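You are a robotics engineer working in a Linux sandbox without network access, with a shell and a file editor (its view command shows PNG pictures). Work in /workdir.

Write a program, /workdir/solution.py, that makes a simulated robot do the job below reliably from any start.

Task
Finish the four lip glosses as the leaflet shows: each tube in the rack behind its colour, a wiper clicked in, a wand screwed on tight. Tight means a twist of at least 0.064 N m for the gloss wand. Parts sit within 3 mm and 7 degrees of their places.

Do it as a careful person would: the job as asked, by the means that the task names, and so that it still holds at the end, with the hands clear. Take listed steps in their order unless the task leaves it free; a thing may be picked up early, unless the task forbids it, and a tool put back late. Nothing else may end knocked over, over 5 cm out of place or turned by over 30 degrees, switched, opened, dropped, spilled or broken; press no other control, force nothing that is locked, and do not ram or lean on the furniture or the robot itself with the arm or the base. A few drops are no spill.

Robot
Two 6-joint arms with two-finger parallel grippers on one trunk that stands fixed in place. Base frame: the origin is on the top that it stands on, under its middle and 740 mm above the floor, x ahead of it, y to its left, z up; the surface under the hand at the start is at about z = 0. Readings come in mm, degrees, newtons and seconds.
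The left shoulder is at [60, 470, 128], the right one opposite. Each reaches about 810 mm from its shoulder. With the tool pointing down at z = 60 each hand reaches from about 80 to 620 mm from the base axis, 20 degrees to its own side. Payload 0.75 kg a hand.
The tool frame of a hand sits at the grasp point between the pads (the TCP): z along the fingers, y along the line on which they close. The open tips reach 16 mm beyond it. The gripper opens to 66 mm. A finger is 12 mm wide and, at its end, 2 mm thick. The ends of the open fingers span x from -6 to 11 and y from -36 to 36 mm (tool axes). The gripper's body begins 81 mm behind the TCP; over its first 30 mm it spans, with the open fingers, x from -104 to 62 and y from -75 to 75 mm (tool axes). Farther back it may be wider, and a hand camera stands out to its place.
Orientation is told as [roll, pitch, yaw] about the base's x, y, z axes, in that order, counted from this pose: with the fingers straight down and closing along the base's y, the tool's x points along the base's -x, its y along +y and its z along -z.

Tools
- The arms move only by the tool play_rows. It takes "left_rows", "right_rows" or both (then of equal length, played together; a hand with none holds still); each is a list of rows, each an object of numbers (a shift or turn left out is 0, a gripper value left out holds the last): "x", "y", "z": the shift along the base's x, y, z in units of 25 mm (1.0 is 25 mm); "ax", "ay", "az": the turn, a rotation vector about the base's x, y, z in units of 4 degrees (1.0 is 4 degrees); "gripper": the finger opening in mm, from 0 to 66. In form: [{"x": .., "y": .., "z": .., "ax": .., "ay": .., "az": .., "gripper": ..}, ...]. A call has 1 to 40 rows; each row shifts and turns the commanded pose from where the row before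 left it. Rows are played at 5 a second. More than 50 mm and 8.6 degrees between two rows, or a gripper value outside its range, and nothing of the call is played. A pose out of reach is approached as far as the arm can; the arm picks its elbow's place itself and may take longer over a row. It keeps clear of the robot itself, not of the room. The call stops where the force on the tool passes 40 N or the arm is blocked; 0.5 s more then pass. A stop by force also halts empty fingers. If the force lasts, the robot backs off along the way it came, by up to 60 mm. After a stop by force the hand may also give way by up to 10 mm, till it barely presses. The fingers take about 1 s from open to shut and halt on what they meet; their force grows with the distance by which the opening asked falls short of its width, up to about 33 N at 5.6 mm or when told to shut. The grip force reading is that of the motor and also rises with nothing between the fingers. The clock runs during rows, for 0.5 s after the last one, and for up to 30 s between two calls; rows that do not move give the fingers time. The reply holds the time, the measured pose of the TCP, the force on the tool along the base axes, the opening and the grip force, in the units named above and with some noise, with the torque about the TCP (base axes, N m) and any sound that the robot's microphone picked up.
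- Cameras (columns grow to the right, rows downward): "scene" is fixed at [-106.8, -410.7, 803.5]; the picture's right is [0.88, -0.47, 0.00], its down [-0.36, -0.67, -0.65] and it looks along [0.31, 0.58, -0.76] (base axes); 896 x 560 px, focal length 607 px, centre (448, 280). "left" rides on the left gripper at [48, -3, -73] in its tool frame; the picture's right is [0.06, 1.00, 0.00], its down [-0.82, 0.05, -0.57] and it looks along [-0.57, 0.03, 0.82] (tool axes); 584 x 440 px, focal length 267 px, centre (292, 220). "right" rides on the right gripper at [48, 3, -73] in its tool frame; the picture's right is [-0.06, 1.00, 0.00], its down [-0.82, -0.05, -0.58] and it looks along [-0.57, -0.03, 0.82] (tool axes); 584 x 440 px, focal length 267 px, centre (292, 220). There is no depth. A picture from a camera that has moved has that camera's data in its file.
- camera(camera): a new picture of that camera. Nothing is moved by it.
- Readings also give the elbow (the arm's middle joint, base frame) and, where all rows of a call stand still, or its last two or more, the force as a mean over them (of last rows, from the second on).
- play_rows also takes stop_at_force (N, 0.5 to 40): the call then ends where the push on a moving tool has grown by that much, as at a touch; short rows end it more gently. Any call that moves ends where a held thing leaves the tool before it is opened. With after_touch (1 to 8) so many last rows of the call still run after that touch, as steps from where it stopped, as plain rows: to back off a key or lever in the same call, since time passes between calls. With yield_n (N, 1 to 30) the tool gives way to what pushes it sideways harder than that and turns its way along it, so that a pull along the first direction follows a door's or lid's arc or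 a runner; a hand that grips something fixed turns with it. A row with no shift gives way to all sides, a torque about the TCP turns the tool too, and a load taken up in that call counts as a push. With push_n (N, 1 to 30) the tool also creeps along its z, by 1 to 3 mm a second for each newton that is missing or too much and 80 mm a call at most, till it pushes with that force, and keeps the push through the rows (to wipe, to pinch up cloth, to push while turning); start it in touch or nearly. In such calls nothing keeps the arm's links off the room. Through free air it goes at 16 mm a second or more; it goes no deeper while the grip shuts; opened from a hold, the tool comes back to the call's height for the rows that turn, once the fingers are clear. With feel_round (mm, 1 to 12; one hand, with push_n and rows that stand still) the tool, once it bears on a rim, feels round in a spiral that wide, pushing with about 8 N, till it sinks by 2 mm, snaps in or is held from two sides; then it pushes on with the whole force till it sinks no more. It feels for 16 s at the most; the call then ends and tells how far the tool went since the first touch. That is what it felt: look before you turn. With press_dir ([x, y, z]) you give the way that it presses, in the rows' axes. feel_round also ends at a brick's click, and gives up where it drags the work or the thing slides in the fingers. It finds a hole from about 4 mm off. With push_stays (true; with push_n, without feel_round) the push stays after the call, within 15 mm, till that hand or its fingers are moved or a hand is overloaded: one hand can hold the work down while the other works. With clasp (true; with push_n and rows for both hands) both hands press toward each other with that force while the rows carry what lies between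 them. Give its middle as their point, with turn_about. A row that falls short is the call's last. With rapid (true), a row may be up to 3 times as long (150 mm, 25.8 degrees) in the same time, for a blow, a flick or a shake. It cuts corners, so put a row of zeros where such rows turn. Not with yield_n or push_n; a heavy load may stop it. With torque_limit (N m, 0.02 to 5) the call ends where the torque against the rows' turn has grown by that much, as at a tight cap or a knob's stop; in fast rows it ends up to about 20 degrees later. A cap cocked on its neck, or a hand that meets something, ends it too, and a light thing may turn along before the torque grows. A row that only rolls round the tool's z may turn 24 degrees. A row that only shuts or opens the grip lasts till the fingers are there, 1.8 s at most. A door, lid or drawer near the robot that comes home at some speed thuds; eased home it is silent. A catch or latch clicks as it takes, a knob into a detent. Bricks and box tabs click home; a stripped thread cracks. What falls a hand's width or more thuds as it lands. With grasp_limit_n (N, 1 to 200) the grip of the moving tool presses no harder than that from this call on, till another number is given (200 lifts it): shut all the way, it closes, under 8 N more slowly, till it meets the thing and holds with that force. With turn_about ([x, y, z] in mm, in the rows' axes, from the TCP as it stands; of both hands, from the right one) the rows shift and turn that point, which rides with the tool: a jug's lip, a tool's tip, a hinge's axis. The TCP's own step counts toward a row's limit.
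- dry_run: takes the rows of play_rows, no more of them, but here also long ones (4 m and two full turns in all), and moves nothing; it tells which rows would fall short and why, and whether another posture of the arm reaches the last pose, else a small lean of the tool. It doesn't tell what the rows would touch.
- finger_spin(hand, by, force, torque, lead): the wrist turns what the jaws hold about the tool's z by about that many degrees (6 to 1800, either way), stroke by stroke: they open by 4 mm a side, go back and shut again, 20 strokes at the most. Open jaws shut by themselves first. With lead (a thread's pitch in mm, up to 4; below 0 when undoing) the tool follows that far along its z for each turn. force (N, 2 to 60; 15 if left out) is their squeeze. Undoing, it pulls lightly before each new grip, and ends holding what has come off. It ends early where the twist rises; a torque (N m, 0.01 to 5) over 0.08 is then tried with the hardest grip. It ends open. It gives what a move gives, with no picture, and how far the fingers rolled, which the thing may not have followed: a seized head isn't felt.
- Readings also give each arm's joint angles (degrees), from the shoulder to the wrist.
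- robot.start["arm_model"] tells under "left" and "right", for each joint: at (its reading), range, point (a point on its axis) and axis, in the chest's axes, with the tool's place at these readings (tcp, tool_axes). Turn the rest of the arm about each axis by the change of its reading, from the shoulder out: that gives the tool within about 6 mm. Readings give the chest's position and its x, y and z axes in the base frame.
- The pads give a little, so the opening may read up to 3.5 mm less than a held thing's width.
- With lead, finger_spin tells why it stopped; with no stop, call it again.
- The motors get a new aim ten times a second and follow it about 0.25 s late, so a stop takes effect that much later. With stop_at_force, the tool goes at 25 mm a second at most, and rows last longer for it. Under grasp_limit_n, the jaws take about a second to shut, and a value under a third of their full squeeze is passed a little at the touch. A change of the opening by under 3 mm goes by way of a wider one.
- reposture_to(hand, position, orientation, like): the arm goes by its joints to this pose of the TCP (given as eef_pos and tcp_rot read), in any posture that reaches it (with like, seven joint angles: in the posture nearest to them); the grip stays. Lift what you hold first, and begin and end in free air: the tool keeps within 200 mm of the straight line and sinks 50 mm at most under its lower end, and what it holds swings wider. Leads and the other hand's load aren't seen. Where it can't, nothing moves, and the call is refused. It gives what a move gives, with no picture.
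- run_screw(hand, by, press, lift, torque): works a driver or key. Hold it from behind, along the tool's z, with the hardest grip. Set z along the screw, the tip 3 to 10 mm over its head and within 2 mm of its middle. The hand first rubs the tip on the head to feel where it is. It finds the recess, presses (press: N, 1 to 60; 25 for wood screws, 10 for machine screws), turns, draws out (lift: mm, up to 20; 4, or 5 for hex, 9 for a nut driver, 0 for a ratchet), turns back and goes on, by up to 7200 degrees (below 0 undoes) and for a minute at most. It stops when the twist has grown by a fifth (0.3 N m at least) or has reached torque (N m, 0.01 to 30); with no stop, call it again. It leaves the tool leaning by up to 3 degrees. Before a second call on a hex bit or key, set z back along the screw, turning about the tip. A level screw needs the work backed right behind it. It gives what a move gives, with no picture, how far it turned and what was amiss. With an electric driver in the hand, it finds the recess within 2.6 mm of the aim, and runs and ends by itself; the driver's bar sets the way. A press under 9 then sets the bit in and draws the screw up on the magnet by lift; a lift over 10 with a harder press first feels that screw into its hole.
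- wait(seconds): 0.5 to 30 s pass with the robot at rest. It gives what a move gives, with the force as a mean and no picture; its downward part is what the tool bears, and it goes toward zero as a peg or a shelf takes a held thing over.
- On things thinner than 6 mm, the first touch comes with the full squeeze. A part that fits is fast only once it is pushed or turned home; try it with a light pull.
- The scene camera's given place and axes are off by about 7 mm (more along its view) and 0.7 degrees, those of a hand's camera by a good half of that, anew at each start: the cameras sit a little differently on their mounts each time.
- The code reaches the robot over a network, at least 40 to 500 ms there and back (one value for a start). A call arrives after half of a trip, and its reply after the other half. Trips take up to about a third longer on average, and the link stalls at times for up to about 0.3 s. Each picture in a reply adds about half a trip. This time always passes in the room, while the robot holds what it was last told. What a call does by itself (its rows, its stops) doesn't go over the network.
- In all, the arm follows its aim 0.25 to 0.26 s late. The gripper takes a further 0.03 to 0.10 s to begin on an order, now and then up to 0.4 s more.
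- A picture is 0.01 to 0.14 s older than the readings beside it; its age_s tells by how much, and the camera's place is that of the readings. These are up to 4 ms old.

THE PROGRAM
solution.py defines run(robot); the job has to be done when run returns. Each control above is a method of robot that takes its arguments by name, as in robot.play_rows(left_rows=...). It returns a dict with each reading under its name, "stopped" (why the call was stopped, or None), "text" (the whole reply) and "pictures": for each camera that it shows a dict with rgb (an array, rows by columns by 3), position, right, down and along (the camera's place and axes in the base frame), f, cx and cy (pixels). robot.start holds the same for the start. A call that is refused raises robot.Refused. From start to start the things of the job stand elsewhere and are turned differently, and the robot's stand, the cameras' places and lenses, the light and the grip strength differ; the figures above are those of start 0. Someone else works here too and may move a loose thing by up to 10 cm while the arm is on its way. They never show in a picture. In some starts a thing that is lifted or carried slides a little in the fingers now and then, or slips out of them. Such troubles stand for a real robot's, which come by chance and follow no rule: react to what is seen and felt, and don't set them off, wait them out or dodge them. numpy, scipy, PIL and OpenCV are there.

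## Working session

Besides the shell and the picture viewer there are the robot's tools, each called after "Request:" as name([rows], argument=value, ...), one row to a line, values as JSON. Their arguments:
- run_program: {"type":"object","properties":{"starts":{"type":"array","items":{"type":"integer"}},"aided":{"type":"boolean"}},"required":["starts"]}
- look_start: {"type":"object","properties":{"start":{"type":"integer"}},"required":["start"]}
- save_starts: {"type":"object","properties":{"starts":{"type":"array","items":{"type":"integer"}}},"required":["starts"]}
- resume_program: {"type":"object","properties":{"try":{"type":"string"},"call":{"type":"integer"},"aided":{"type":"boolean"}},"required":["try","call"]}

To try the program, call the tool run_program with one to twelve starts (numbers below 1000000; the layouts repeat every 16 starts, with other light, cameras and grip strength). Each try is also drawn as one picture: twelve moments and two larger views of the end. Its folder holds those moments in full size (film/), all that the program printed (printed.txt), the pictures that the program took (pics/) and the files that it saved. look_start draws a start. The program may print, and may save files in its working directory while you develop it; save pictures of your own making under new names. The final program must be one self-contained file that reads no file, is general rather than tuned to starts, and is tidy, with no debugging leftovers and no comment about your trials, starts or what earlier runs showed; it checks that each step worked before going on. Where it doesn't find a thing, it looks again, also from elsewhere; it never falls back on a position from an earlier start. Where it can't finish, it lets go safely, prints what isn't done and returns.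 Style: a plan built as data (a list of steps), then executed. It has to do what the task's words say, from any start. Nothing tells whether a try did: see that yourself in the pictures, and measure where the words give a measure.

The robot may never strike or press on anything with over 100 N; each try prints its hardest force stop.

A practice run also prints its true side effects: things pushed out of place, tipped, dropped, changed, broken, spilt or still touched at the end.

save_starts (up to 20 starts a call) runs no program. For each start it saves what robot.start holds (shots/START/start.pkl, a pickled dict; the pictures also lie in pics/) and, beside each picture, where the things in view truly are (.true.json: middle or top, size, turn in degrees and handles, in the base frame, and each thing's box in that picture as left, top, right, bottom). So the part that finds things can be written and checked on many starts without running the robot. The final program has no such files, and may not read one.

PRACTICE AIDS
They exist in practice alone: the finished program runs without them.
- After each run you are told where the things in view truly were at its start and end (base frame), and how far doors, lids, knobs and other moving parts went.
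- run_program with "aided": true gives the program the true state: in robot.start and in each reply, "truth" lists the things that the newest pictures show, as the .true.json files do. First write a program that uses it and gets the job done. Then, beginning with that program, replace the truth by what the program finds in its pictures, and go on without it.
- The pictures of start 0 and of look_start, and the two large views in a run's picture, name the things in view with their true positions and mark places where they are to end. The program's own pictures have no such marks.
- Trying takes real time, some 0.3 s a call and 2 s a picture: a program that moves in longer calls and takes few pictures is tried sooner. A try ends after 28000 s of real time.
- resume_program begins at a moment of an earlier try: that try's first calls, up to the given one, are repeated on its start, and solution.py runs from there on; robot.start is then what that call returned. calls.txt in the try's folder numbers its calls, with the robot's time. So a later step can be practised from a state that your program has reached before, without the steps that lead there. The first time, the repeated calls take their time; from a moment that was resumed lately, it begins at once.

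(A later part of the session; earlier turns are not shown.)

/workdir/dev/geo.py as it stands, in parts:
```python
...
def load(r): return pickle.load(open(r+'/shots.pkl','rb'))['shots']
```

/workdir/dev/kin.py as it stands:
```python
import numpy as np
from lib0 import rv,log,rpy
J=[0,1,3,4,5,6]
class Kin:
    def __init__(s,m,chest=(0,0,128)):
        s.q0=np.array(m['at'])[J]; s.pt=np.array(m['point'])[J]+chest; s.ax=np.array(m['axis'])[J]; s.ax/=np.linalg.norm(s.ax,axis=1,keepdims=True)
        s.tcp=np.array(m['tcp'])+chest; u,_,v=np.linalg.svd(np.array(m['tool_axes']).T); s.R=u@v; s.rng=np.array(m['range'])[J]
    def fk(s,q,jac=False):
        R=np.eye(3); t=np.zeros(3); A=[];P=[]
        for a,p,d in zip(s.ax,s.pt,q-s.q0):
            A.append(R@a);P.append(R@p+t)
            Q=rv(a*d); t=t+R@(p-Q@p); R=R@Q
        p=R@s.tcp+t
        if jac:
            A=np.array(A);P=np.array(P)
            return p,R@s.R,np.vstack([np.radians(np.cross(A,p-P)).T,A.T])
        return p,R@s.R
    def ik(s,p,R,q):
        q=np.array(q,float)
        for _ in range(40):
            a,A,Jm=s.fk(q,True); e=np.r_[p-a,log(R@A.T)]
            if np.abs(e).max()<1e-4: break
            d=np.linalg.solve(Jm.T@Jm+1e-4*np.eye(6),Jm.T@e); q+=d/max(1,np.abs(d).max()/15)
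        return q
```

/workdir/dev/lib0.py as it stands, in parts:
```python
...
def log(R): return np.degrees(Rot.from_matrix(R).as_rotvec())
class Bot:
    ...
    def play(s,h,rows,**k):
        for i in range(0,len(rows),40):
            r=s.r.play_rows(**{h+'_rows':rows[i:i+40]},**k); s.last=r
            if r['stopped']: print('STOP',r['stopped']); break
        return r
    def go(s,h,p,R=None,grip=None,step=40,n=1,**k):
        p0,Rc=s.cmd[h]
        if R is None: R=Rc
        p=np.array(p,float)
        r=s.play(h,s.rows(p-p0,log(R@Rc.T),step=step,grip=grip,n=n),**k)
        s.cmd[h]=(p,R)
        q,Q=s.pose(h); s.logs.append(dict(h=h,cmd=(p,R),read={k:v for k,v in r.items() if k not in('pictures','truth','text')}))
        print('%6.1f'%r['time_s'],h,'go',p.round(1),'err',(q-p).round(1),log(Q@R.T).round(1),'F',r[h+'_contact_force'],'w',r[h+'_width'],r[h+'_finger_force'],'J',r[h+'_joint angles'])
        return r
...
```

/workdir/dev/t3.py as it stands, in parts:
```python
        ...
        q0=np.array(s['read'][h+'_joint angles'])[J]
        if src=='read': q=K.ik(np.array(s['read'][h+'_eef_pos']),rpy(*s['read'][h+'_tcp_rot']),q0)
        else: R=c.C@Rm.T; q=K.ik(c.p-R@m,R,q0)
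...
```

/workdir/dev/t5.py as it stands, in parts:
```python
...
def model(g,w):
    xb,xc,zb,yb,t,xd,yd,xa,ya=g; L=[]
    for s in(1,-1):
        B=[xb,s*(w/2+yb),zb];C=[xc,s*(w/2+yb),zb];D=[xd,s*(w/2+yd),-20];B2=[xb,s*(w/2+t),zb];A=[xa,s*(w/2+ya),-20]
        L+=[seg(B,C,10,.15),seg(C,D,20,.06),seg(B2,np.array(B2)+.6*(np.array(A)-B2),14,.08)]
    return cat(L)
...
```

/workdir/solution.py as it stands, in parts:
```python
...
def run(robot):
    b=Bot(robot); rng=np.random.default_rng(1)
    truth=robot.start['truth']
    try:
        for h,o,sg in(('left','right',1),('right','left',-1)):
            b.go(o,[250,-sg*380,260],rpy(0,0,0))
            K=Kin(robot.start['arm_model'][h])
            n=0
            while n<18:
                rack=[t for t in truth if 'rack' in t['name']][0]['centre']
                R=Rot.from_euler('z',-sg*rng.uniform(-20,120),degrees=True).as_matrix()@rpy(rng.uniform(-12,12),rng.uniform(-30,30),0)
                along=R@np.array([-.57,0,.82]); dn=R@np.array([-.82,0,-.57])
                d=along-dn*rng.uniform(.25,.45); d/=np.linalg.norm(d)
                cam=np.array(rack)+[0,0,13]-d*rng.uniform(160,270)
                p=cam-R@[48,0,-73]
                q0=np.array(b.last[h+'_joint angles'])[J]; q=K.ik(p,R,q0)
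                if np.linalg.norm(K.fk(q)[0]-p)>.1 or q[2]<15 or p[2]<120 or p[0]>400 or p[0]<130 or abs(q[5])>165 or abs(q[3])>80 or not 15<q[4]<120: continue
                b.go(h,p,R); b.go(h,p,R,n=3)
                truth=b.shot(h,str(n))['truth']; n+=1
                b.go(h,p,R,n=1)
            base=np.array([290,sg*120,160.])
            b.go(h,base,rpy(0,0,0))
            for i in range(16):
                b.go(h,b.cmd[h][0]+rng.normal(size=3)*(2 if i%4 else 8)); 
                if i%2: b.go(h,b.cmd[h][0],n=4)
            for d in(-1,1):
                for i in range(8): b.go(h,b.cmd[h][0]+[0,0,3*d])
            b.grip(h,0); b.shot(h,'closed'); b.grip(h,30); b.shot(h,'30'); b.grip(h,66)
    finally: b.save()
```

View /tmp/s.png

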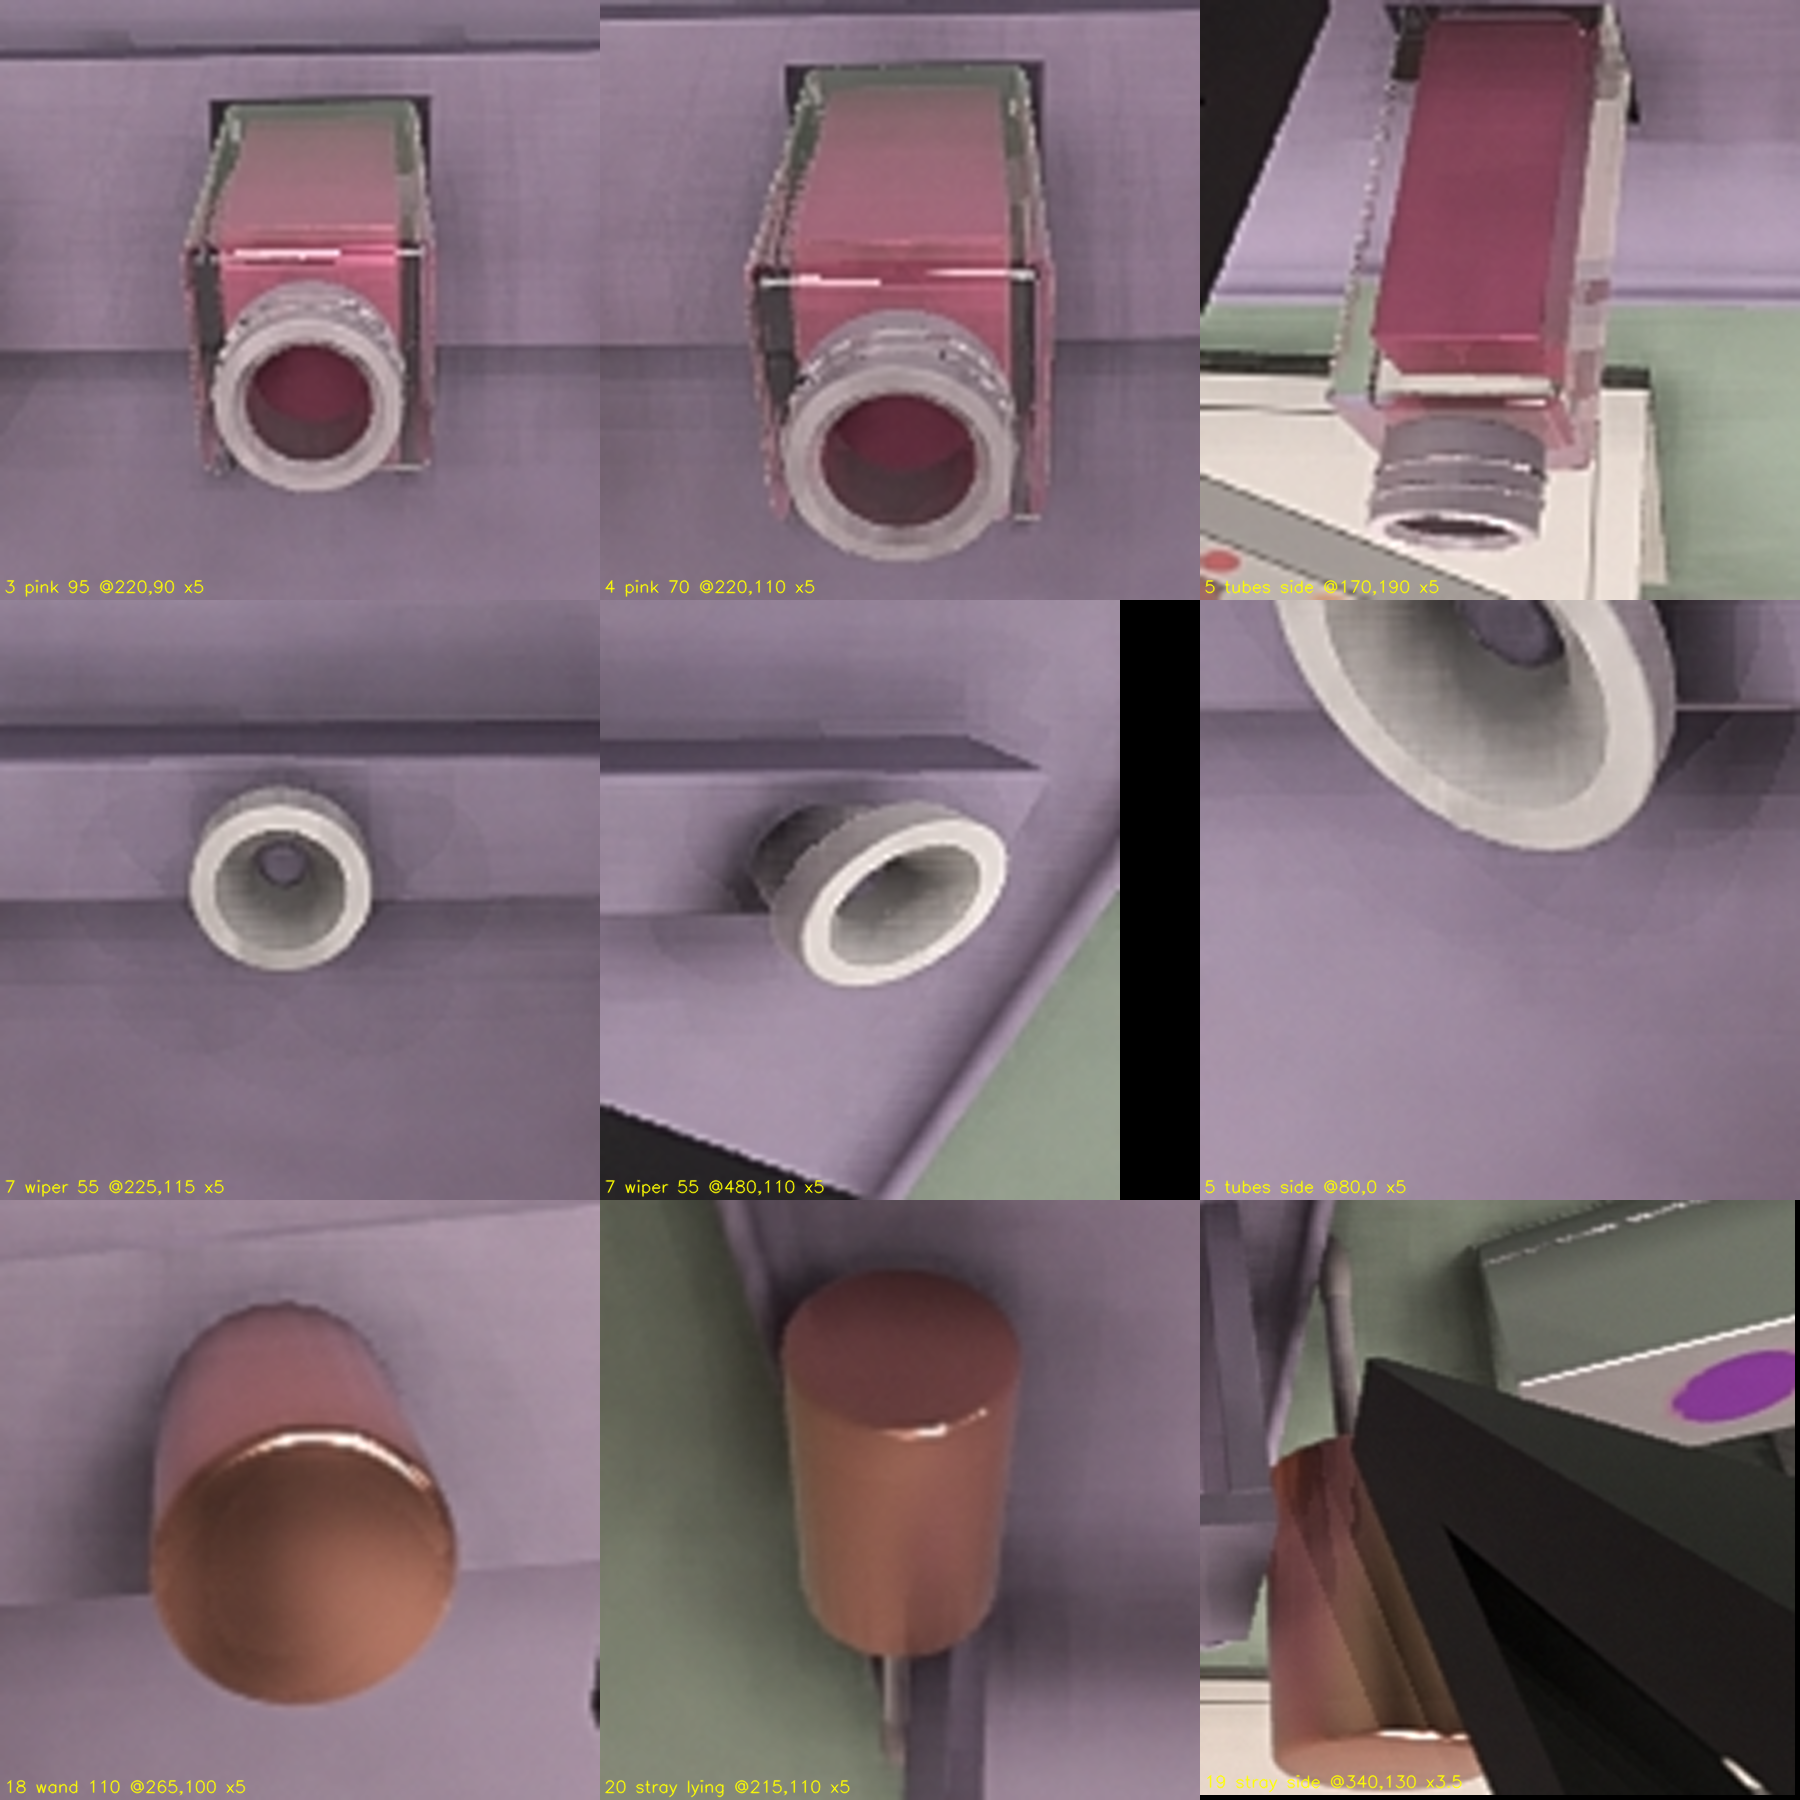

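```bash
mkdir -p /workdir/src; cd /workdir/src; cat > 10_base.py <<'E'
"""Assemble four lip glosses: tubes into the rack, wipers into the tubes, wands screwed on.

Lengths are in mm, angles in degrees, places in the robot's base frame.
"""
import itertools

import cv2
import numpy as np
from scipy.optimize import least_squares
from scipy.spatial.transform import Rotation

UP = np.array([0.0, 0.0, 1.0])
FINGERS_DOWN = np.diag([-1.0, 1.0, -1.0])


class Trouble(Exception):
    """A step did not work out; the text tells what was seen or felt."""


# ---------------------------------------------------------------- geometry

def turn(vector):
    return Rotation.from_rotvec(np.array(vector, float), degrees=True).as_matrix()


def turn_of(matrix):
    return Rotation.from_matrix(matrix).as_rotvec(degrees=True)


def about_z(angle):
    return turn([0, 0, angle])


def norm(vector):
    return np.linalg.norm(vector, axis=-1)


def unit(vector):
    return vector / (norm(vector)[..., None] + 1e-12)


def heading(vector):
    return np.degrees(np.arctan2(vector[1], vector[0]))


def wrap(angle, period=360.0):
    return (angle + period / 2) % period - period / 2


def angle_between(a, b):
    return np.degrees(np.arccos(np.clip(unit(a) @ unit(b), -1, 1)))


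def swing(a, b):
    """The shortest turn that takes the direction a to the direction b."""
    axis = np.cross(a, b)
    if norm(axis) < 1e-9:
        axis = np.cross(a, [0.6, 0.8, 0.0])
    return turn(unit(axis) * angle_between(a, b))


def at_height(point, z):
    return np.array([point[0], point[1], z], float)


def hand_axes(facing, lean=0.0):
    """Tool axes with the camera looking toward `facing` and the fingers leaning that way."""
    return about_z(facing) @ turn([0, -lean, 0]) @ FINGERS_DOWN


class Pose:
    """A place and a set of axes."""

    def __init__(self, place, axes=None):
        self.place = np.array(place, float)
        self.axes = np.eye(3) if axes is None else np.array(axes, float)

    def __matmul__(self, other):
        return Pose(self.outer(other.place), self.axes @ other.axes)

    @property
    def axis(self):
        return self.axes[:, 2]

    def inverse(self):
        return Pose(-self.place @ self.axes, self.axes.T)

    def outer(self, points):
        return np.asarray(points, float) @ self.axes.T + self.place

    def inner(self, points):
        return (np.asarray(points, float) - self.place) @ self.axes

    def shifted(self, shift):
        return Pose(self.place + shift, self.axes)

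    def nudged(self, change):
        return Pose(self.place + change[:3], turn(change[3:]) @ self.axes)

    def change_to(self, other):
        return np.r_[other.place - self.place, turn_of(other.axes @ self.axes.T)]
E
cat > 20_arm.py <<'E'
# ---------------------------------------------------------------- arms

JOINTS = [0, 1, 3, 4, 5, 6]
LAG = np.array([0.28, 0.70, 0.50, 0.35, 0.15, 0.20])      # by which a joint trails its command
MOUNTS = {"left": Pose([48, -2.87, -73], turn([-28.11, -26.48, 83.59])),
          "right": Pose([48, 2.87, -73], turn([-26.86, -28.55, 90.17]))}
OFFSET, SAG, BASE, LENS = slice(0, 6), slice(6, 8), slice(8, 10), slice(10, 16)
SPREAD = np.array([3, 3, 3, 3, 3, 3, 0.25, 0.25, 0.5, 0.5, 4, 4, 4, 0.4, 0.4, 0.4])
OPEN = 66.0


class Chain:
    """The kinematics of one arm."""

    def __init__(self, model, chest):
        self.rest = np.array(model["at"])[JOINTS]
        self.limits = np.array(model["range"])[JOINTS]
        self.points = np.array(model["point"])[JOINTS] + chest
        self.axes = unit(np.array(model["axis"])[JOINTS])
        self.cross = np.cross(np.eye(3), self.axes[:, None])
        tool_axes = Rotation.from_matrix(np.array(model["tool_axes"]).T).as_matrix()
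        self.tool = Pose(np.array(model["tcp"]) + chest, tool_axes)

    def forward(self, q):
        """Tool place, tool axes, joint points and joint axes, for one posture or a stack of them."""
        angles = np.radians(q - self.rest)[..., None, None]
        turns = np.eye(3) + np.sin(angles) * self.cross + (1 - np.cos(angles)) * (self.cross @ self.cross)
        frame = np.broadcast_to(np.eye(3), turns.shape[:-3] + (3, 3))
        shift, points, axes = 0.0, [], []
        for j in range(6):
            points.append(frame @ self.points[j] + shift)
            axes.append(frame @ self.axes[j])
            frame = frame @ turns[..., j, :, :]
            shift = points[-1] - frame @ self.points[j]
        return frame @ self.tool.place + shift, frame @ self.tool.axes, np.stack(points, -2), np.stack(axes, -2)

    def pose(self, q):
        return Pose(*self.forward(q)[:2])

    def jacobian(self, q, point=(0, 0, 0)):
        """The tool's pose, and how a point that rides on it shifts and turns with each joint."""
        place, frame, points, axes = self.forward(q)
        shifts = np.radians(np.cross(axes, place + frame @ np.array(point, float) - points))
        return Pose(place, frame), np.vstack([shifts.T, axes.T])

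    def inverse(self, goal, q):
        """The joint angles near q that reach the goal, or None."""
        weight = np.array([1, 1, 1, 4, 4, 4.0])
        for _ in range(40):
            pose, jacobian = self.jacobian(q)
            error, jacobian = pose.change_to(goal) * weight, jacobian * weight[:, None]
            if np.abs(error).max() < 2e-3:
                return q
            step = np.linalg.solve(jacobian.T @ jacobian + 1e-3 * np.eye(6), jacobian.T @ error)
            q = q + step / max(1, np.abs(step).max() / 25)
        return None

    def posture(self, goal):
        """The elbow-up, unflipped posture for a tool pose, or None if it is out of range."""
        length = norm(self.tool.place - self.points[4])
        wrist = goal.place - length * goal.axis
        shoulder = self.points[1]
        upper, fore = norm(self.points[2] - shoulder), norm(self.points[4] - self.points[2])
        if not 200 < norm(wrist - shoulder) < upper + fore - 3:
            return None
        waist = -heading(wrist - shoulder)
        roll = wrap(waist + heading(np.cross(goal.axes[:, 1], UP)))
        q = self.inverse(goal, np.array([waist, 10, 0, 0, 0, roll]) + [0, 0, 70, 0, 90, 0])
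        if q is None:
            return None
        q = wrap(q)
        if q[4] < 0:
            q = wrap(q * [1, 1, 1, 1, -1, 1] + [0, 0, 0, 180, 0, 180])
        return q if np.all((q > self.limits[:, 0] + 5) & (q < self.limits[:, 1] - 5)) else None


class Arm:
    """One arm: where it truly is, given its readings and the calibration, and how to move it."""

    def __init__(self, robot, name):
        self.robot, self.name = robot, name
        self.side = 1 if name == "left" else -1
        self.chain = Chain(robot.start["arm_model"][name], np.array(robot.start["chest position"]).round())
        self.shoulder = self.chain.points[1]
        self.errors = np.zeros(len(SPREAD))
        self.lead = np.zeros(6)
        self.picture_bias = []
        self.read(robot.start)

    def read(self, reply):
        self.reply = reply
        angles = Rotation.from_euler("xyz", reply[self.name + "_tcp_rot"], degrees=True)
        self.reading = Pose(reply[self.name + "_eef_pos"], angles.as_matrix() @ FINGERS_DOWN)
        joints = np.array(reply[self.name + "_joint angles"])[JOINTS]
        exact = self.chain.inverse(self.reading, joints)
        self.q = joints if exact is None else exact
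        self.width = reply[self.name + "_width"]
        self.force = np.array(reply[self.name + "_contact_force"])

    def joint_errors(self, q, errors):
        """What the joints truly have beyond their readings: fixed offsets and a sag under weight."""
        points = self.chain.forward(q)[2]
        outward = unit((points[..., 4, :] - points[..., 1, :]) * [1, 1, 0])[..., None, :]
        levers = ((points[..., 5:6, :] - points[..., 1:3, :]) * outward).sum(-1) / 400
        sag = np.zeros(np.shape(q))
        sag[..., 1:3] = errors[SAG] * levers
        return errors[OFFSET] + sag

    def tool_at(self, q, errors):
        place, axes = self.chain.forward(q + self.joint_errors(q, errors))[:2]
        return place + np.r_[errors[BASE], 0], axes

    def mount(self, errors=None):
        return MOUNTS[self.name].nudged((self.errors if errors is None else errors)[LENS])

    def pose(self, q=None):
        return Pose(*self.tool_at(self.q if q is None else q, self.errors))

    def joints_for(self, goal, near=None):
        """The readings at which the tool is truly at the goal, or None if it is out of reach."""
        goal = goal.shifted(-np.r_[self.errors[BASE], 0])
        if near is None:
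            q = self.chain.posture(goal)
        else:
            q = self.chain.inverse(goal, near + self.errors[OFFSET])
        return None if q is None else q - self.joint_errors(q - self.errors[OFFSET], self.errors)

    def call(self, control, **arguments):
        reply = getattr(self.robot, control)(**arguments)
        self.read(reply)
        return reply

    def play(self, path, width=None, **options):
        """Lead the joints along a path of readings, each commanded ahead by its lag. Tells why it stopped."""
        start, last, lead = self.q, self.q, self.lead
        command, first, rows = self.chain.pose(start + lead), start + lead, []
        for q in path:
            lead = np.where(np.abs(q - last) > 1e-4, np.sign(q - last) * LAG, lead)
            target = self.chain.pose(q + lead)
            change = command.change_to(target)
            pieces = int(max(norm(change[:3]) / 48, norm(change[3:]) / 8.4)) + 1
            row = dict(zip(("x", "y", "z", "ax", "ay", "az"), (change / [25, 25, 25, 4, 4, 4] / pieces).tolist()))
            if width is not None:
                row["gripper"] = float(width)
            rows += [row] * pieces
            command, last = target, q
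        rows.append({"x": 0.0})
        for i in range(0, len(rows), 40):
            stopped = self.call("play_rows", **{self.name + "_rows": rows[i:i + 40]}, **options)["stopped"]
            if stopped:
                self.lead = np.zeros(6)
                return stopped
        moved = (self.q - start) * np.sign(lead) > 0.12
        self.lead = np.where(moved, lead, np.clip(last + lead - self.q, -LAG, LAG))
        return None

    def line(self, goal, step=40.0):
        """A path that takes the tool straight to the goal, easing in and out."""
        end = self.joints_for(goal)
        if end is None:
            raise Trouble(f"the {self.name} arm does not reach {goal.place.round()}")
        start = self.pose().place
        count = int(max(norm(goal.place - start) / step, np.abs(end - self.q).max() / 7) * 1.3) + 2
        path = []
        for t in np.linspace(0, 1, count + 1)[1:]:
            share = (t + t * t * (3 - 2 * t)) / 2
            between = self.q + share * (end - self.q)
            pose = Pose(start + share * (goal.place - start), self.pose(between).axes)
            q = self.joints_for(pose, between)
            path.append(between if q is None else q)
        return path

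    def go(self, goal, step=40.0, **options):
        stopped = self.play(self.line(goal, step), **options)
        if stopped:
            raise Trouble(f"the {self.name} arm was stopped on its way: {stopped}")

    def miss(self, goal, point):
        pose = self.pose()
        return np.r_[goal.outer(point) - pose.outer(point), pose.change_to(goal)[3:]]

    def fine_step(self, goal, point, tolerance):
        """The joint step toward a near goal that leaves sticky joints alone where others can do the work."""
        jacobian = self.chain.jacobian(self.q + self.errors[OFFSET], point)[1] / tolerance[:, None]
        exact = self.joints_for(goal, self.q)
        if exact is None:
            raise Trouble(f"the {self.name} arm does not reach {goal.place.round()}")
        wanted = jacobian @ (exact - self.q)
        best = (wanted @ wanted, np.zeros(6))
        for used in itertools.product((False, True), repeat=6):
            used, step = np.array(used), np.zeros(6)
            if used.any():
                step[used] = np.linalg.lstsq(jacobian[:, used], wanted, rcond=None)[0]
                scatter = (0.04 + 0.15 * np.abs(np.sign(step) * LAG - self.lead)) * used
                cost = norm(jacobian @ step - wanted) ** 2 + ((jacobian * scatter) ** 2).sum()
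                if cost < best[0]:
                    best = (cost, step)
        return best[1]

    def settle(self, goal, point=(0, 0, 0), across=0.25, height=0.5, angle=0.8, tries=7):
        """Work a point of the tool onto its goal, by the readings. Tells what is left, in tolerances."""
        tolerance = np.array([across, across, height, angle, angle, angle])
        for _ in range(tries):
            if np.abs(self.miss(goal, point) / tolerance).max() < 1:
                break
            step = self.fine_step(goal, point, tolerance)
            if not step.any():
                break
            count = int(norm(self.miss(goal, point)[:3]) / 5) + 1
            stopped = self.play(self.q + np.linspace(0, 1, count + 1)[1:, None] * step)
            if stopped:
                raise Trouble(f"the {self.name} arm was stopped while settling: {stopped}")
        return np.abs(self.miss(goal, point) / tolerance).max()

    def grip(self, width, **options):
        self.call("play_rows", **{self.name + "_rows": [{"gripper": float(width)}, {"x": 0.0}]}, **options)
        return self.width
E
cd /workdir/dev; cat > build.py <<'E'
import glob,sys
def source():
    return '\n\n'.join(open(f).read() for f in sorted(glob.glob('/workdir/src/*.py')))
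if __name__=='__main__':
    s=source(); open('/workdir/dev/gloss.py','w').write(s)
    if len(sys.argv)>1:
        t='' if sys.argv[1]=='final' else '\n\n'+open('/workdir/dev/rec.py').read()+'\n\n'+open(sys.argv[1]).read()
        open('/workdir/solution.py','w').write(s+t)
    compile(s,'gloss','exec'); print(len(s.split('\n')),'lines')
E
cat > rec.py <<'E'
import pickle as _pk, time as _tm, traceback as _tb
np.set_printoptions(precision=2,suppress=True,linewidth=190)
class Rec:
    def __init__(s,robot):
        s._r=robot; s.start=robot.start; s.Refused=robot.Refused; s.log=[]; s.notes=[]; s.truth=robot.start.get('truth'); s.t0=_tm.time(); s.time=0
        s.start=dict(robot.start); s.start.pop('truth',None)
    def __getattr__(s,name):
        def f(**k):
            r=getattr(s._r,name)(**k); d=dict(r)
            if 'time_s' in d: s.time=d['time_s']
            if d.get('truth'): s.truth=d['truth']
            if d.get('pictures'):
                d['pictures']={c:{**p,'rgb':cv2.imencode('.png',np.ascontiguousarray(p['rgb']),[cv2.IMWRITE_PNG_COMPRESSION,1])[1]} for c,p in d['pictures'].items()}
            s.log.append((name,k,d)); r=dict(r); r.pop('truth',None); return r
        return f
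    def note(s,*a): s.notes.append((len(s.log),)+a)
    def save(s):
        _pk.dump(dict(start=s._r.start,log=s.log,notes=s.notes),open('rec.pkl','wb')); print('real %.0f cpu %.0f robot %.0f calls %d'%(_tm.time()-s.t0,_tm.process_time(),s.time,len(s.log)))
E
cat > e1.py <<'E'
def run(robot):
    r=Rec(robot); rng=np.random.default_rng(2)
    play0=Arm.play
    def play(self,path,width=None,**o):
        q0,l0=self.q,self.lead; out=play0(self,path,width,**o)
        r.note('play',self.name,q0,l0,np.array(path),self.q,self.lead); return out
    Arm.play=play
    try:
        A={h:Arm(r,h) for h in('left','right')}
        for a in A.values(): a.go(Pose([250,a.side*420,280],hand_axes(0)))
        for a in A.values():
            for i in range(7):
                while True:
                    g=Pose([rng.uniform(180,380),a.side*rng.uniform(-80,350),150],hand_axes(-a.side*rng.uniform(-20,100),rng.choice([0,0,20])))
                    if a.joints_for(g) is not None: break
                a.go(g.shifted([0,0,30])); n=len(r.log); pt=(0,0,30)
                print(a.name,g.place,'go',a.miss(g.shifted([0,0,30]),pt))
                for dz in(10,0):
                    n=len(r.log); e=a.settle(g.shifted([0,0,dz]),pt); print('   settle',len(r.log)-n,'%.1f'%e,a.miss(g.shifted([0,0,dz]),pt))
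                a.call('wait',seconds=1); print('   wait         ',a.miss(g,pt))
            a.go(Pose([250,a.side*420,280],hand_axes(0)))
    except Exception: _tb.print_exc()
    finally: r.save()
E
python build.py e1.py; python -c "
from gloss import *
import pickle,time
s=pickle.load(open('../shots/0/start.pkl','rb'))
class R: start=s
for h in('left','right'):
    a=Arm(R,h); print(a.q, a.pose().place, a.chain.points[4], norm(a.chain.tool.place-a.chain.points[4]))
    t=time.time()
    for f,l,p in((0,0,[300,0,60]),(-60,20,[300,-100,60]),(90,55,[300,100,100]),(170,0,[300,300,100]),(0,-30,[300,200,100])):
        q=a.joints_for(Pose(np.array(p)*[1,a.side,1],hand_axes(f*a.side,l))); print(f,l,None if q is None else q.round(1))
    print(time.time()-t)
"
```

```text
321 lines
[ 1.62009338e+01 -6.69653112e+00  8.43302770e+01 -6.72159934e-02
  1.03579512e+02  1.61365210e+01] [360.69994771 382.90001217 297.50003586] [364.8 381.4 497.2] 199.742984858042
0 0 [62.9 38.9 63.5  0.  77.6 62.9]
-60 20 [68.1 45.2 54.3 -3.1 60.8  9.1]
90 55 None
170 0 [  35.3   -6.5  122.8   -0.    63.6 -154.7]
0 -30 [38.5 19.8 93.1 18.1 91.3 34.9]
0.02556586265563965
[5.63016026e+01 4.22324089e+01 2.74268281e+01 8.37628119e-02
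 1.11733112e+02 5.55787854e+01] [349.49998638 -35.40002037 214.79998666] [352.  -31.9 414.6] 199.75439920061837
0 0 [62.9 38.9 63.5  0.  77.6 62.9]
-60 20 [68.1 45.2 54.2 -3.1 60.8  9.1]
90 55 None
170 0 [  35.3   -6.5  122.9   -0.    63.6 -154.7]
0 -30 [38.5 19.9 93.1 18.1 91.3 34.9]
0.0523219108581543
```

```bash
cd /workdir/src; python - <<'E'
s=open('20_arm.py').read()
s=s.replace("""        waist = -heading(wrist - shoulder)
        roll = wrap(waist + heading(np.cross(goal.axes[:, 1], UP)))
        q = self.inverse(goal, np.array([waist, 10, 0, 0, 0, roll]) + [0, 0, 70, 0, 90, 0])
""","""        sense = self.axes[0, 2]
        waist = sense * heading(wrist - shoulder)
        roll = wrap(waist - sense * heading(np.cross(goal.axes[:, 1], UP)))
        q = self.inverse(goal, np.array([waist, 10, 70, 0, 90, roll]))
""")
open('20_arm.py','w').write(s)
E
cd ../dev; python build.py e1.py; python -c "
from gloss import *
import pickle,time
s=pickle.load(open('../shots/0/start.pkl','rb'))
class R: start=s
for h in('left','right'):
    a=Arm(R,h); print(a.chain.axes[0])
    t=time.time()
    for f,l,p in((0,0,[300,0,60]),(-60,20,[300,-100,60]),(-60,55,[300,0,100]),(-130,55,[300,0,100]),(170,0,[300,300,100]),(0,-30,[300,200,100])):
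        q=a.joints_for(Pose(np.array(p)*[1,a.side,1],hand_axes(f*a.side,l))); print(f,l,None if q is None else q.round(1))
    print(time.time()-t)
"
```

```text
322 lines
[ 0.  0. -1.]
0 0 [62.9 38.9 63.5  0.  77.6 62.9]
-60 20 [68.1 45.2 54.3 -3.1 60.8  9.1]
-60 55 [  64.3   14.3  114.9 -139.1    5.3  141.6]
-130 55 [  45.    33.9   81.6   59.1   71.9 -108.9]
170 0 [  35.3   -6.5  122.8   -0.    63.6 -154.7]
0 -30 [38.5 19.8 93.1 18.1 91.3 34.9]
0.035883426666259766
[0. 0. 1.]
0 0 [62.9 38.9 63.5  0.  77.6 62.9]
-60 20 [68.1 45.2 54.2 -3.1 60.8  9.1]
-60 55 [  64.3   14.3  114.8 -138.7    5.3  141.3]
-130 55 [  45.    33.9   81.5   59.1   71.9 -108.9]
170 0 [  35.3   -6.5  122.9   -0.    63.6 -154.7]
0 -30 [38.5 19.9 93.1 18.1 91.3 34.9]
0.03596639633178711
```

Request:
run_program(starts=[3,7])

```text
start 3: the program ran to its end; ended at 329 s after 215 calls; force stops 0; side effects: none; picture: runs/006_start3/film.png
truly, at the start (base frame, mm): filling rack middle [297.0, 11.0, 14.0], turned 56.0 degrees; pink gloss tube middle [329.0, 247.0, 35.0], turned -94.0 degrees; orange gloss tube middle [337.0, 355.0, 35.0], turned -94.0 degrees; red gloss tube middle [325.0, 193.0, 35.0], turned -94.0 degrees; purple gloss tube middle [333.0, 301.0, 35.0], turned -94.0 degrees; gloss wand middle [275.0, -164.0, 52.0], turned 90.0 degrees; white wiper middle [233.0, 309.0, 21.0], turned 86.0 degrees; gloss wand middle [275.0, -218.0, 52.0], turned 90.0 degrees; white wiper middle [229.0, 255.0, 21.0], turned 86.0 degrees; gloss wand middle [275.0, -272.0, 52.0], turned 90.0 degrees; white wiper middle [225.0, 201.0, 21.0], turned 86.0 degrees; gloss wand middle [322.0, -381.0, 12.0], turned 92.0 degrees; wand tray middle [295.0, -245.0, 28.0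], turned -90.0 degrees; tube tray middle [286.0, 277.0, 11.0], turned -94.0 degrees; gloss leaflet middle [559.0, 17.0, 133.0], turned -90.0 degrees
truly, at the end (base frame, mm): filling rack middle [297.0, 11.0, 14.0], turned 56.0 degrees; pink gloss tube middle [329.0, 247.0, 35.0], turned -94.0 degrees; orange gloss tube middle [337.0, 355.0, 35.0], turned -94.0 degrees; red gloss tube middle [325.0, 193.0, 35.0], turned -94.0 degrees; purple gloss tube middle [333.0, 301.0, 35.0], turned -94.0 degrees; gloss wand middle [275.0, -164.0, 52.0], turned 90.0 degrees; gloss wand middle [275.0, -218.0, 52.0], turned 90.0 degrees; white wiper middle [229.0, 255.0, 21.0], turned 86.0 degrees; gloss wand middle [275.0, -272.0, 52.0], turned 90.0 degrees; white wiper middle [225.0, 201.0, 21.0], turned 86.0 degrees; gloss wand middle [322.0, -381.0, 12.0], turned 92.0 degrees; tube tray middle [286.0, 277.0, 11.0], turned -94.0 degrees; wand tray middle [295.0, -245.0, 28.0], turned -90.0 degrees
 1.86 -0.44  0.1 ]
   settle 6 3.6 [ 0.12  0.14 -0.14  2.88 -0.2   0.12]
   wait          [ 0.12 -0.06 -0.04  2.88 -0.2   0.12]
left [264.56 192.27 150.  ] go [ 0.58  1.48 -3.69  0.43 -0.7  -0.15]
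   settle 7 2.6 [-0.12  0.49 -0.18  2.09  0.71 -0.15]
   settle 7 2.9 [ 0.53  0.69 -0.03  2.3  -0.15 -0.03]
   wait          [ 0.37  0.7   0.07  2.31 -0.06 -0.06]
left [258.32   0.52 150.  ] go [-1.5   0.14  6.18 -2.32  0.29  0.38]
   settle 7 8.3 [-1.12 -2.07  0.17 -4.5   0.16 -1.6 ]
   settle 7 8.1 [-0.88 -2.03  1.88  0.1   1.79 -0.53]
   wait          [-0.78 -2.03  1.58  0.1   1.79 -0.53]
left [282.21 303.22 150.  ] go [ 4.37  3.48 -9.52  1.15 -2.   -0.14]
   settle 7 2.7 [ 0.61  0.17 -0.83  2.15  0.85  0.06]
   settle 7 4.0 [ 0.99  0.99  0.72  2.82  1.05 -0.04]
   wait          [ 1.09  0.89  0.72  2.82  1.05 -0.04]
right [ 364.84 -122.49  150.  ] go [ 1.11 -0.04  8.59  0.67 -0.9   0.16]
   settle 7 3.0 [-0.25 -0.23 -0.25  2.41 -2.11  0.07]
   settle 5 0.5 [-0.12  0.12  0.2  -0.18  0.31  0.25]
   wait          [ 0.18  0.12 -0.1  -0.18  0.31  0.25]
right [201.44  35.05 150.  ] go [ 1.31 -0.75  2.19  1.54  0.82 -0.46]
   settle 7 5.1 [-1.28  0.38 -0.26  3.51  1.37 -0.14]
   settle 7 13.7 [ 0.63 -3.43 -0.67  3.87  0.59 -0.16]
   wait          [ 0.73 -3.43 -0.47  3.87  0.59 -0.16]
right [ 315.96 -285.17  150.  ] go [ 1.98  0.54 -9.54 -1.16 -1.6  -0.19]
   settle 7 3.4 [ 0.41 -0.86  0.34 -1.32  2.39  0.54]
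   settle 7 7.2 [-0.6   1.79  0.86 -0.27  2.73  0.85]
   wait          [-0.49  1.94  0.98 -0.18  2.67  0.95]
right [ 261.31 -142.13  150.  ] go [-1.62  0.69  6.8   0.8  -0.13  0.41]
   settle 7 5.1 [-0.49  0.79  0.72  4.06 -1.34 -0.04]
   settle 7 2.7 [-0.67  0.47 -0.11 -0.18  1.69 -0.07]
   wait          [-0.71  0.33 -0.01 -0.26  1.75 -0.07]
right [ 267.64 -303.66  150.  ] go [ 4.16 -3.69 -2.41 -1.1  -0.47  0.06]
   settle 7 4.6 [-0.08 -1.14 -1.06 -2.8   1.94 -0.19]
   settle 7 2.9 [-0.72  0.24 -0.32 -1.99  1.   -0.2 ]
   wait          [-0.52  0.34 -0.02 -1.99  1.   -0.2 ]
right [ 345.87 -134.16  150.  ] go [-0.41 -0.57  7.49  0.94 -0.81 -0.59]
   settle 7 3.7 [-0.7  -0.72 -0.46  2.94 -2.16 -0.08]
   settle 2 0.9 [-0.12  0.23  0.1   0.18  0.36 -0.2 ]
   wait          [ 0.08  0.33 -0.    0.18  0.36 -0.2 ]
right [284.57 -12.98 150.  ] go [ 2.2  -1.7   3.79  1.48  0.5  -0.31]
   settle 7 6.4 [-1.61 -0.99 -0.68  4.18  0.33 -0.08]
   settle 7 3.7 [-0.02  0.92  0.27  0.57  2.65  0.09]
   wait          [0.08 0.82 0.07 0.57 2.65 0.09]
real 341 cpu 5 robot 329 calls 215

start 7: the program ran to its end; ended at 286 s after 221 calls; force stops 0; side effects: none; picture: runs/006_start7/film.png
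truly, at the start (base frame, mm): filling rack middle [269.0, 8.0, 14.0], turned -92.0 degrees; pink gloss tube middle [346.0, 289.0, 35.0], turned -83.0 degrees; orange gloss tube middle [333.0, 396.0, 35.0], turned -83.0 degrees; red gloss tube middle [353.0, 235.0, 35.0], turned -83.0 degrees; purple gloss tube middle [339.0, 343.0, 35.0], turned -83.0 degrees; white wiper middle [236.0, 410.0, 12.0], turned 16.0 degrees; gloss wand middle [270.0, -185.0, 52.0], turned 87.0 degrees; white wiper middle [240.0, 330.0, 21.0], turned 97.0 degrees; gloss wand middle [255.0, -242.0, 17.0], turned 88.0 degrees; white wiper middle [247.0, 277.0, 21.0], turned 97.0 degrees; gloss wand middle [265.0, -293.0, 52.0], turned 87.0 degrees; white wiper middle [253.0, 223.0, 21.0], turned 97.0 degrees; gloss wand middle [262.0, -347.0, 52.0], turned 87.0 degrees; wand tray middle [286.0, -267.0, 28.0], turned -93.0 degrees; tube tray middle [298.0, 310.0, 11.0], turned -83.0 degrees; gloss leaflet middle [570.0, -86.0, 133.0], turned -92.0 degrees
truly, at the end (base frame, mm): filling rack middle [269.0, 8.0, 14.0], turned -92.0 degrees; pink gloss tube middle [346.0, 289.0, 35.0], turned -83.0 degrees; orange gloss tube middle [333.0, 396.0, 35.0], turned -83.0 degrees; red gloss tube middle [353.0, 235.0, 35.0], turned -83.0 degrees; purple gloss tube middle [339.0, 343.0, 35.0], turned -83.0 degrees; white wiper middle [236.0, 410.0, 12.0], turned 16.0 degrees; gloss wand middle [270.0, -185.0, 52.0], turned 87.0 degrees; white wiper middle [240.0, 330.0, 21.0], turned 97.0 degrees; gloss wand middle [255.0, -242.0, 17.0], turned 88.0 degrees; white wiper middle [247.0, 277.0, 21.0], turned 97.0 degrees; gloss wand middle [265.0, -293.0, 52.0], turned 87.0 degrees; white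 wiper middle [253.0, 223.0, 21.0], turned 97.0 degrees; gloss wand middle [262.0, -347.0, 52.0], turned 87.0 degrees; tube tray middle [298.0, 310.0, 11.0], turned -83.0 degrees; wand tray middle [286.0, -267.0, 28.0], turned -93.0 degrees
   settle 7 3.5 [ 0.69 -0.18 -0.24  2.84 -0.34  0.02]
   wait          [ 0.59 -0.28 -0.34  2.84 -0.34  0.02]
left [264.56 192.27 150.  ] go [ 0.55  1.92 -2.19  0.92 -0.85 -0.11]
   settle 7 4.6 [ 1.14 -0.59  0.26  2.35  0.3   0.19]
   settle 7 2.9 [ 0.42  0.3   0.57  2.32  0.03 -0.1 ]
   wait          [ 0.5   0.2   0.67  2.32  0.04 -0.2 ]
left [258.32   0.52 150.  ] go [-2.44  0.05  7.8  -2.27  0.16  0.31]
   settle 7 4.6 [-0.76  1.03 -0.47 -3.65  0.26 -1.15]
   settle 7 2.3 [ 0.52  0.52  0.6   1.03  1.85 -0.01]
   wait          [ 0.62  0.32  0.5   1.03  1.85 -0.01]
left [282.21 303.22 150.  ] go [  3.44   2.19 -10.13   1.16  -1.7   -0.04]
   settle 7 2.9 [-0.68 -0.07 -0.2   2.35  1.21 -0.55]
   settle 7 10.3 [ 2.56 -0.77  1.88  2.21  0.28  0.48]
   wait          [ 2.56 -0.77  1.88  2.21  0.28  0.48]
right [ 364.84 -122.49  150.  ] go [-1.28  0.78 10.39  0.71 -1.48  0.36]
   settle 7 3.0 [ 0.44 -0.23 -0.14  2.4  -1.89  0.27]
   settle 4 0.9 [-0.24  0.05  0.1   0.27  0.54  0.05]
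   wait          [-0.04  0.15 -0.    0.27  0.54  0.05]
right [201.44  35.05 150.  ] go [ 2.25 -0.41  1.18  1.62  1.13 -0.56]
   settle 7 5.5 [-1.39 -0.68  2.13  3.59  1.58 -0.23]
   settle 7 7.4 [-1.84 -1.26  0.08  4.77  1.87 -0.31]
   wait          [-1.05 -0.1   0.07  5.08  1.7  -0.31]
right [ 315.96 -285.17  150.  ] go [  5.75  -0.53 -10.64  -0.8   -2.17  -0.78]
   settle 3 2.7 [ 0.37 -0.15  0.14 -2.17  1.06 -0.18]
   settle 7 10.5 [-0.74  2.63  2.43 -2.01  1.5  -0.2 ]
   wait          [-0.6   3.12  2.67 -1.84  1.4  -0.1 ]
right [ 261.31 -142.13  150.  ] go [-2.02 -1.13  3.6   0.56  0.06 -0.19]
   settle 7 1.2 [-0.21  0.09  0.3   0.03  1.   -0.28]
   settle 7 3.7 [ 0.29 -0.92 -0.72 -1.14  1.94  0.03]
   wait          [ 0.39 -0.72 -0.82 -1.14  1.94  0.03]
right [ 267.64 -303.66  150.  ] go [ 2.93 -2.91 -2.29 -0.9  -0.38 -0.07]
   settle 7 3.1 [ 0.77  0.78  0.83 -2.01  1.49  0.25]
   settle 7 3.4 [ 0.19  0.27  1.7  -2.37  1.17 -0.14]
   wait          [ 0.37  0.38  2.   -2.37  1.17 -0.04]
right [ 345.87 -134.16  150.  ] go [-2.14  0.11  8.19  1.29 -0.55  0.1 ]
   settle 7 4.0 [ 0.16 -0.19  0.63  3.21 -2.08  0.02]
   settle 7 1.2 [ 0.26  0.06 -0.6   0.05  0.98 -0.09]
   wait          [ 0.36 -0.04 -0.7   0.05  0.98 -0.09]
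right [284.57 -12.98 150.  ] go [ 0.5  -2.48  2.79  1.51  0.7  -0.  ]
   settle 7 4.7 [-0.21  0.17  1.03  3.73  0.71 -0.48]
   settle 7 5.8 [-0.68 -1.05 -0.6   4.64  0.67  0.04]
   wait          [-0.58 -1.15 -0.5   4.64  0.67  0.04]
real 322 cpu 6 robot 286 calls 221
```

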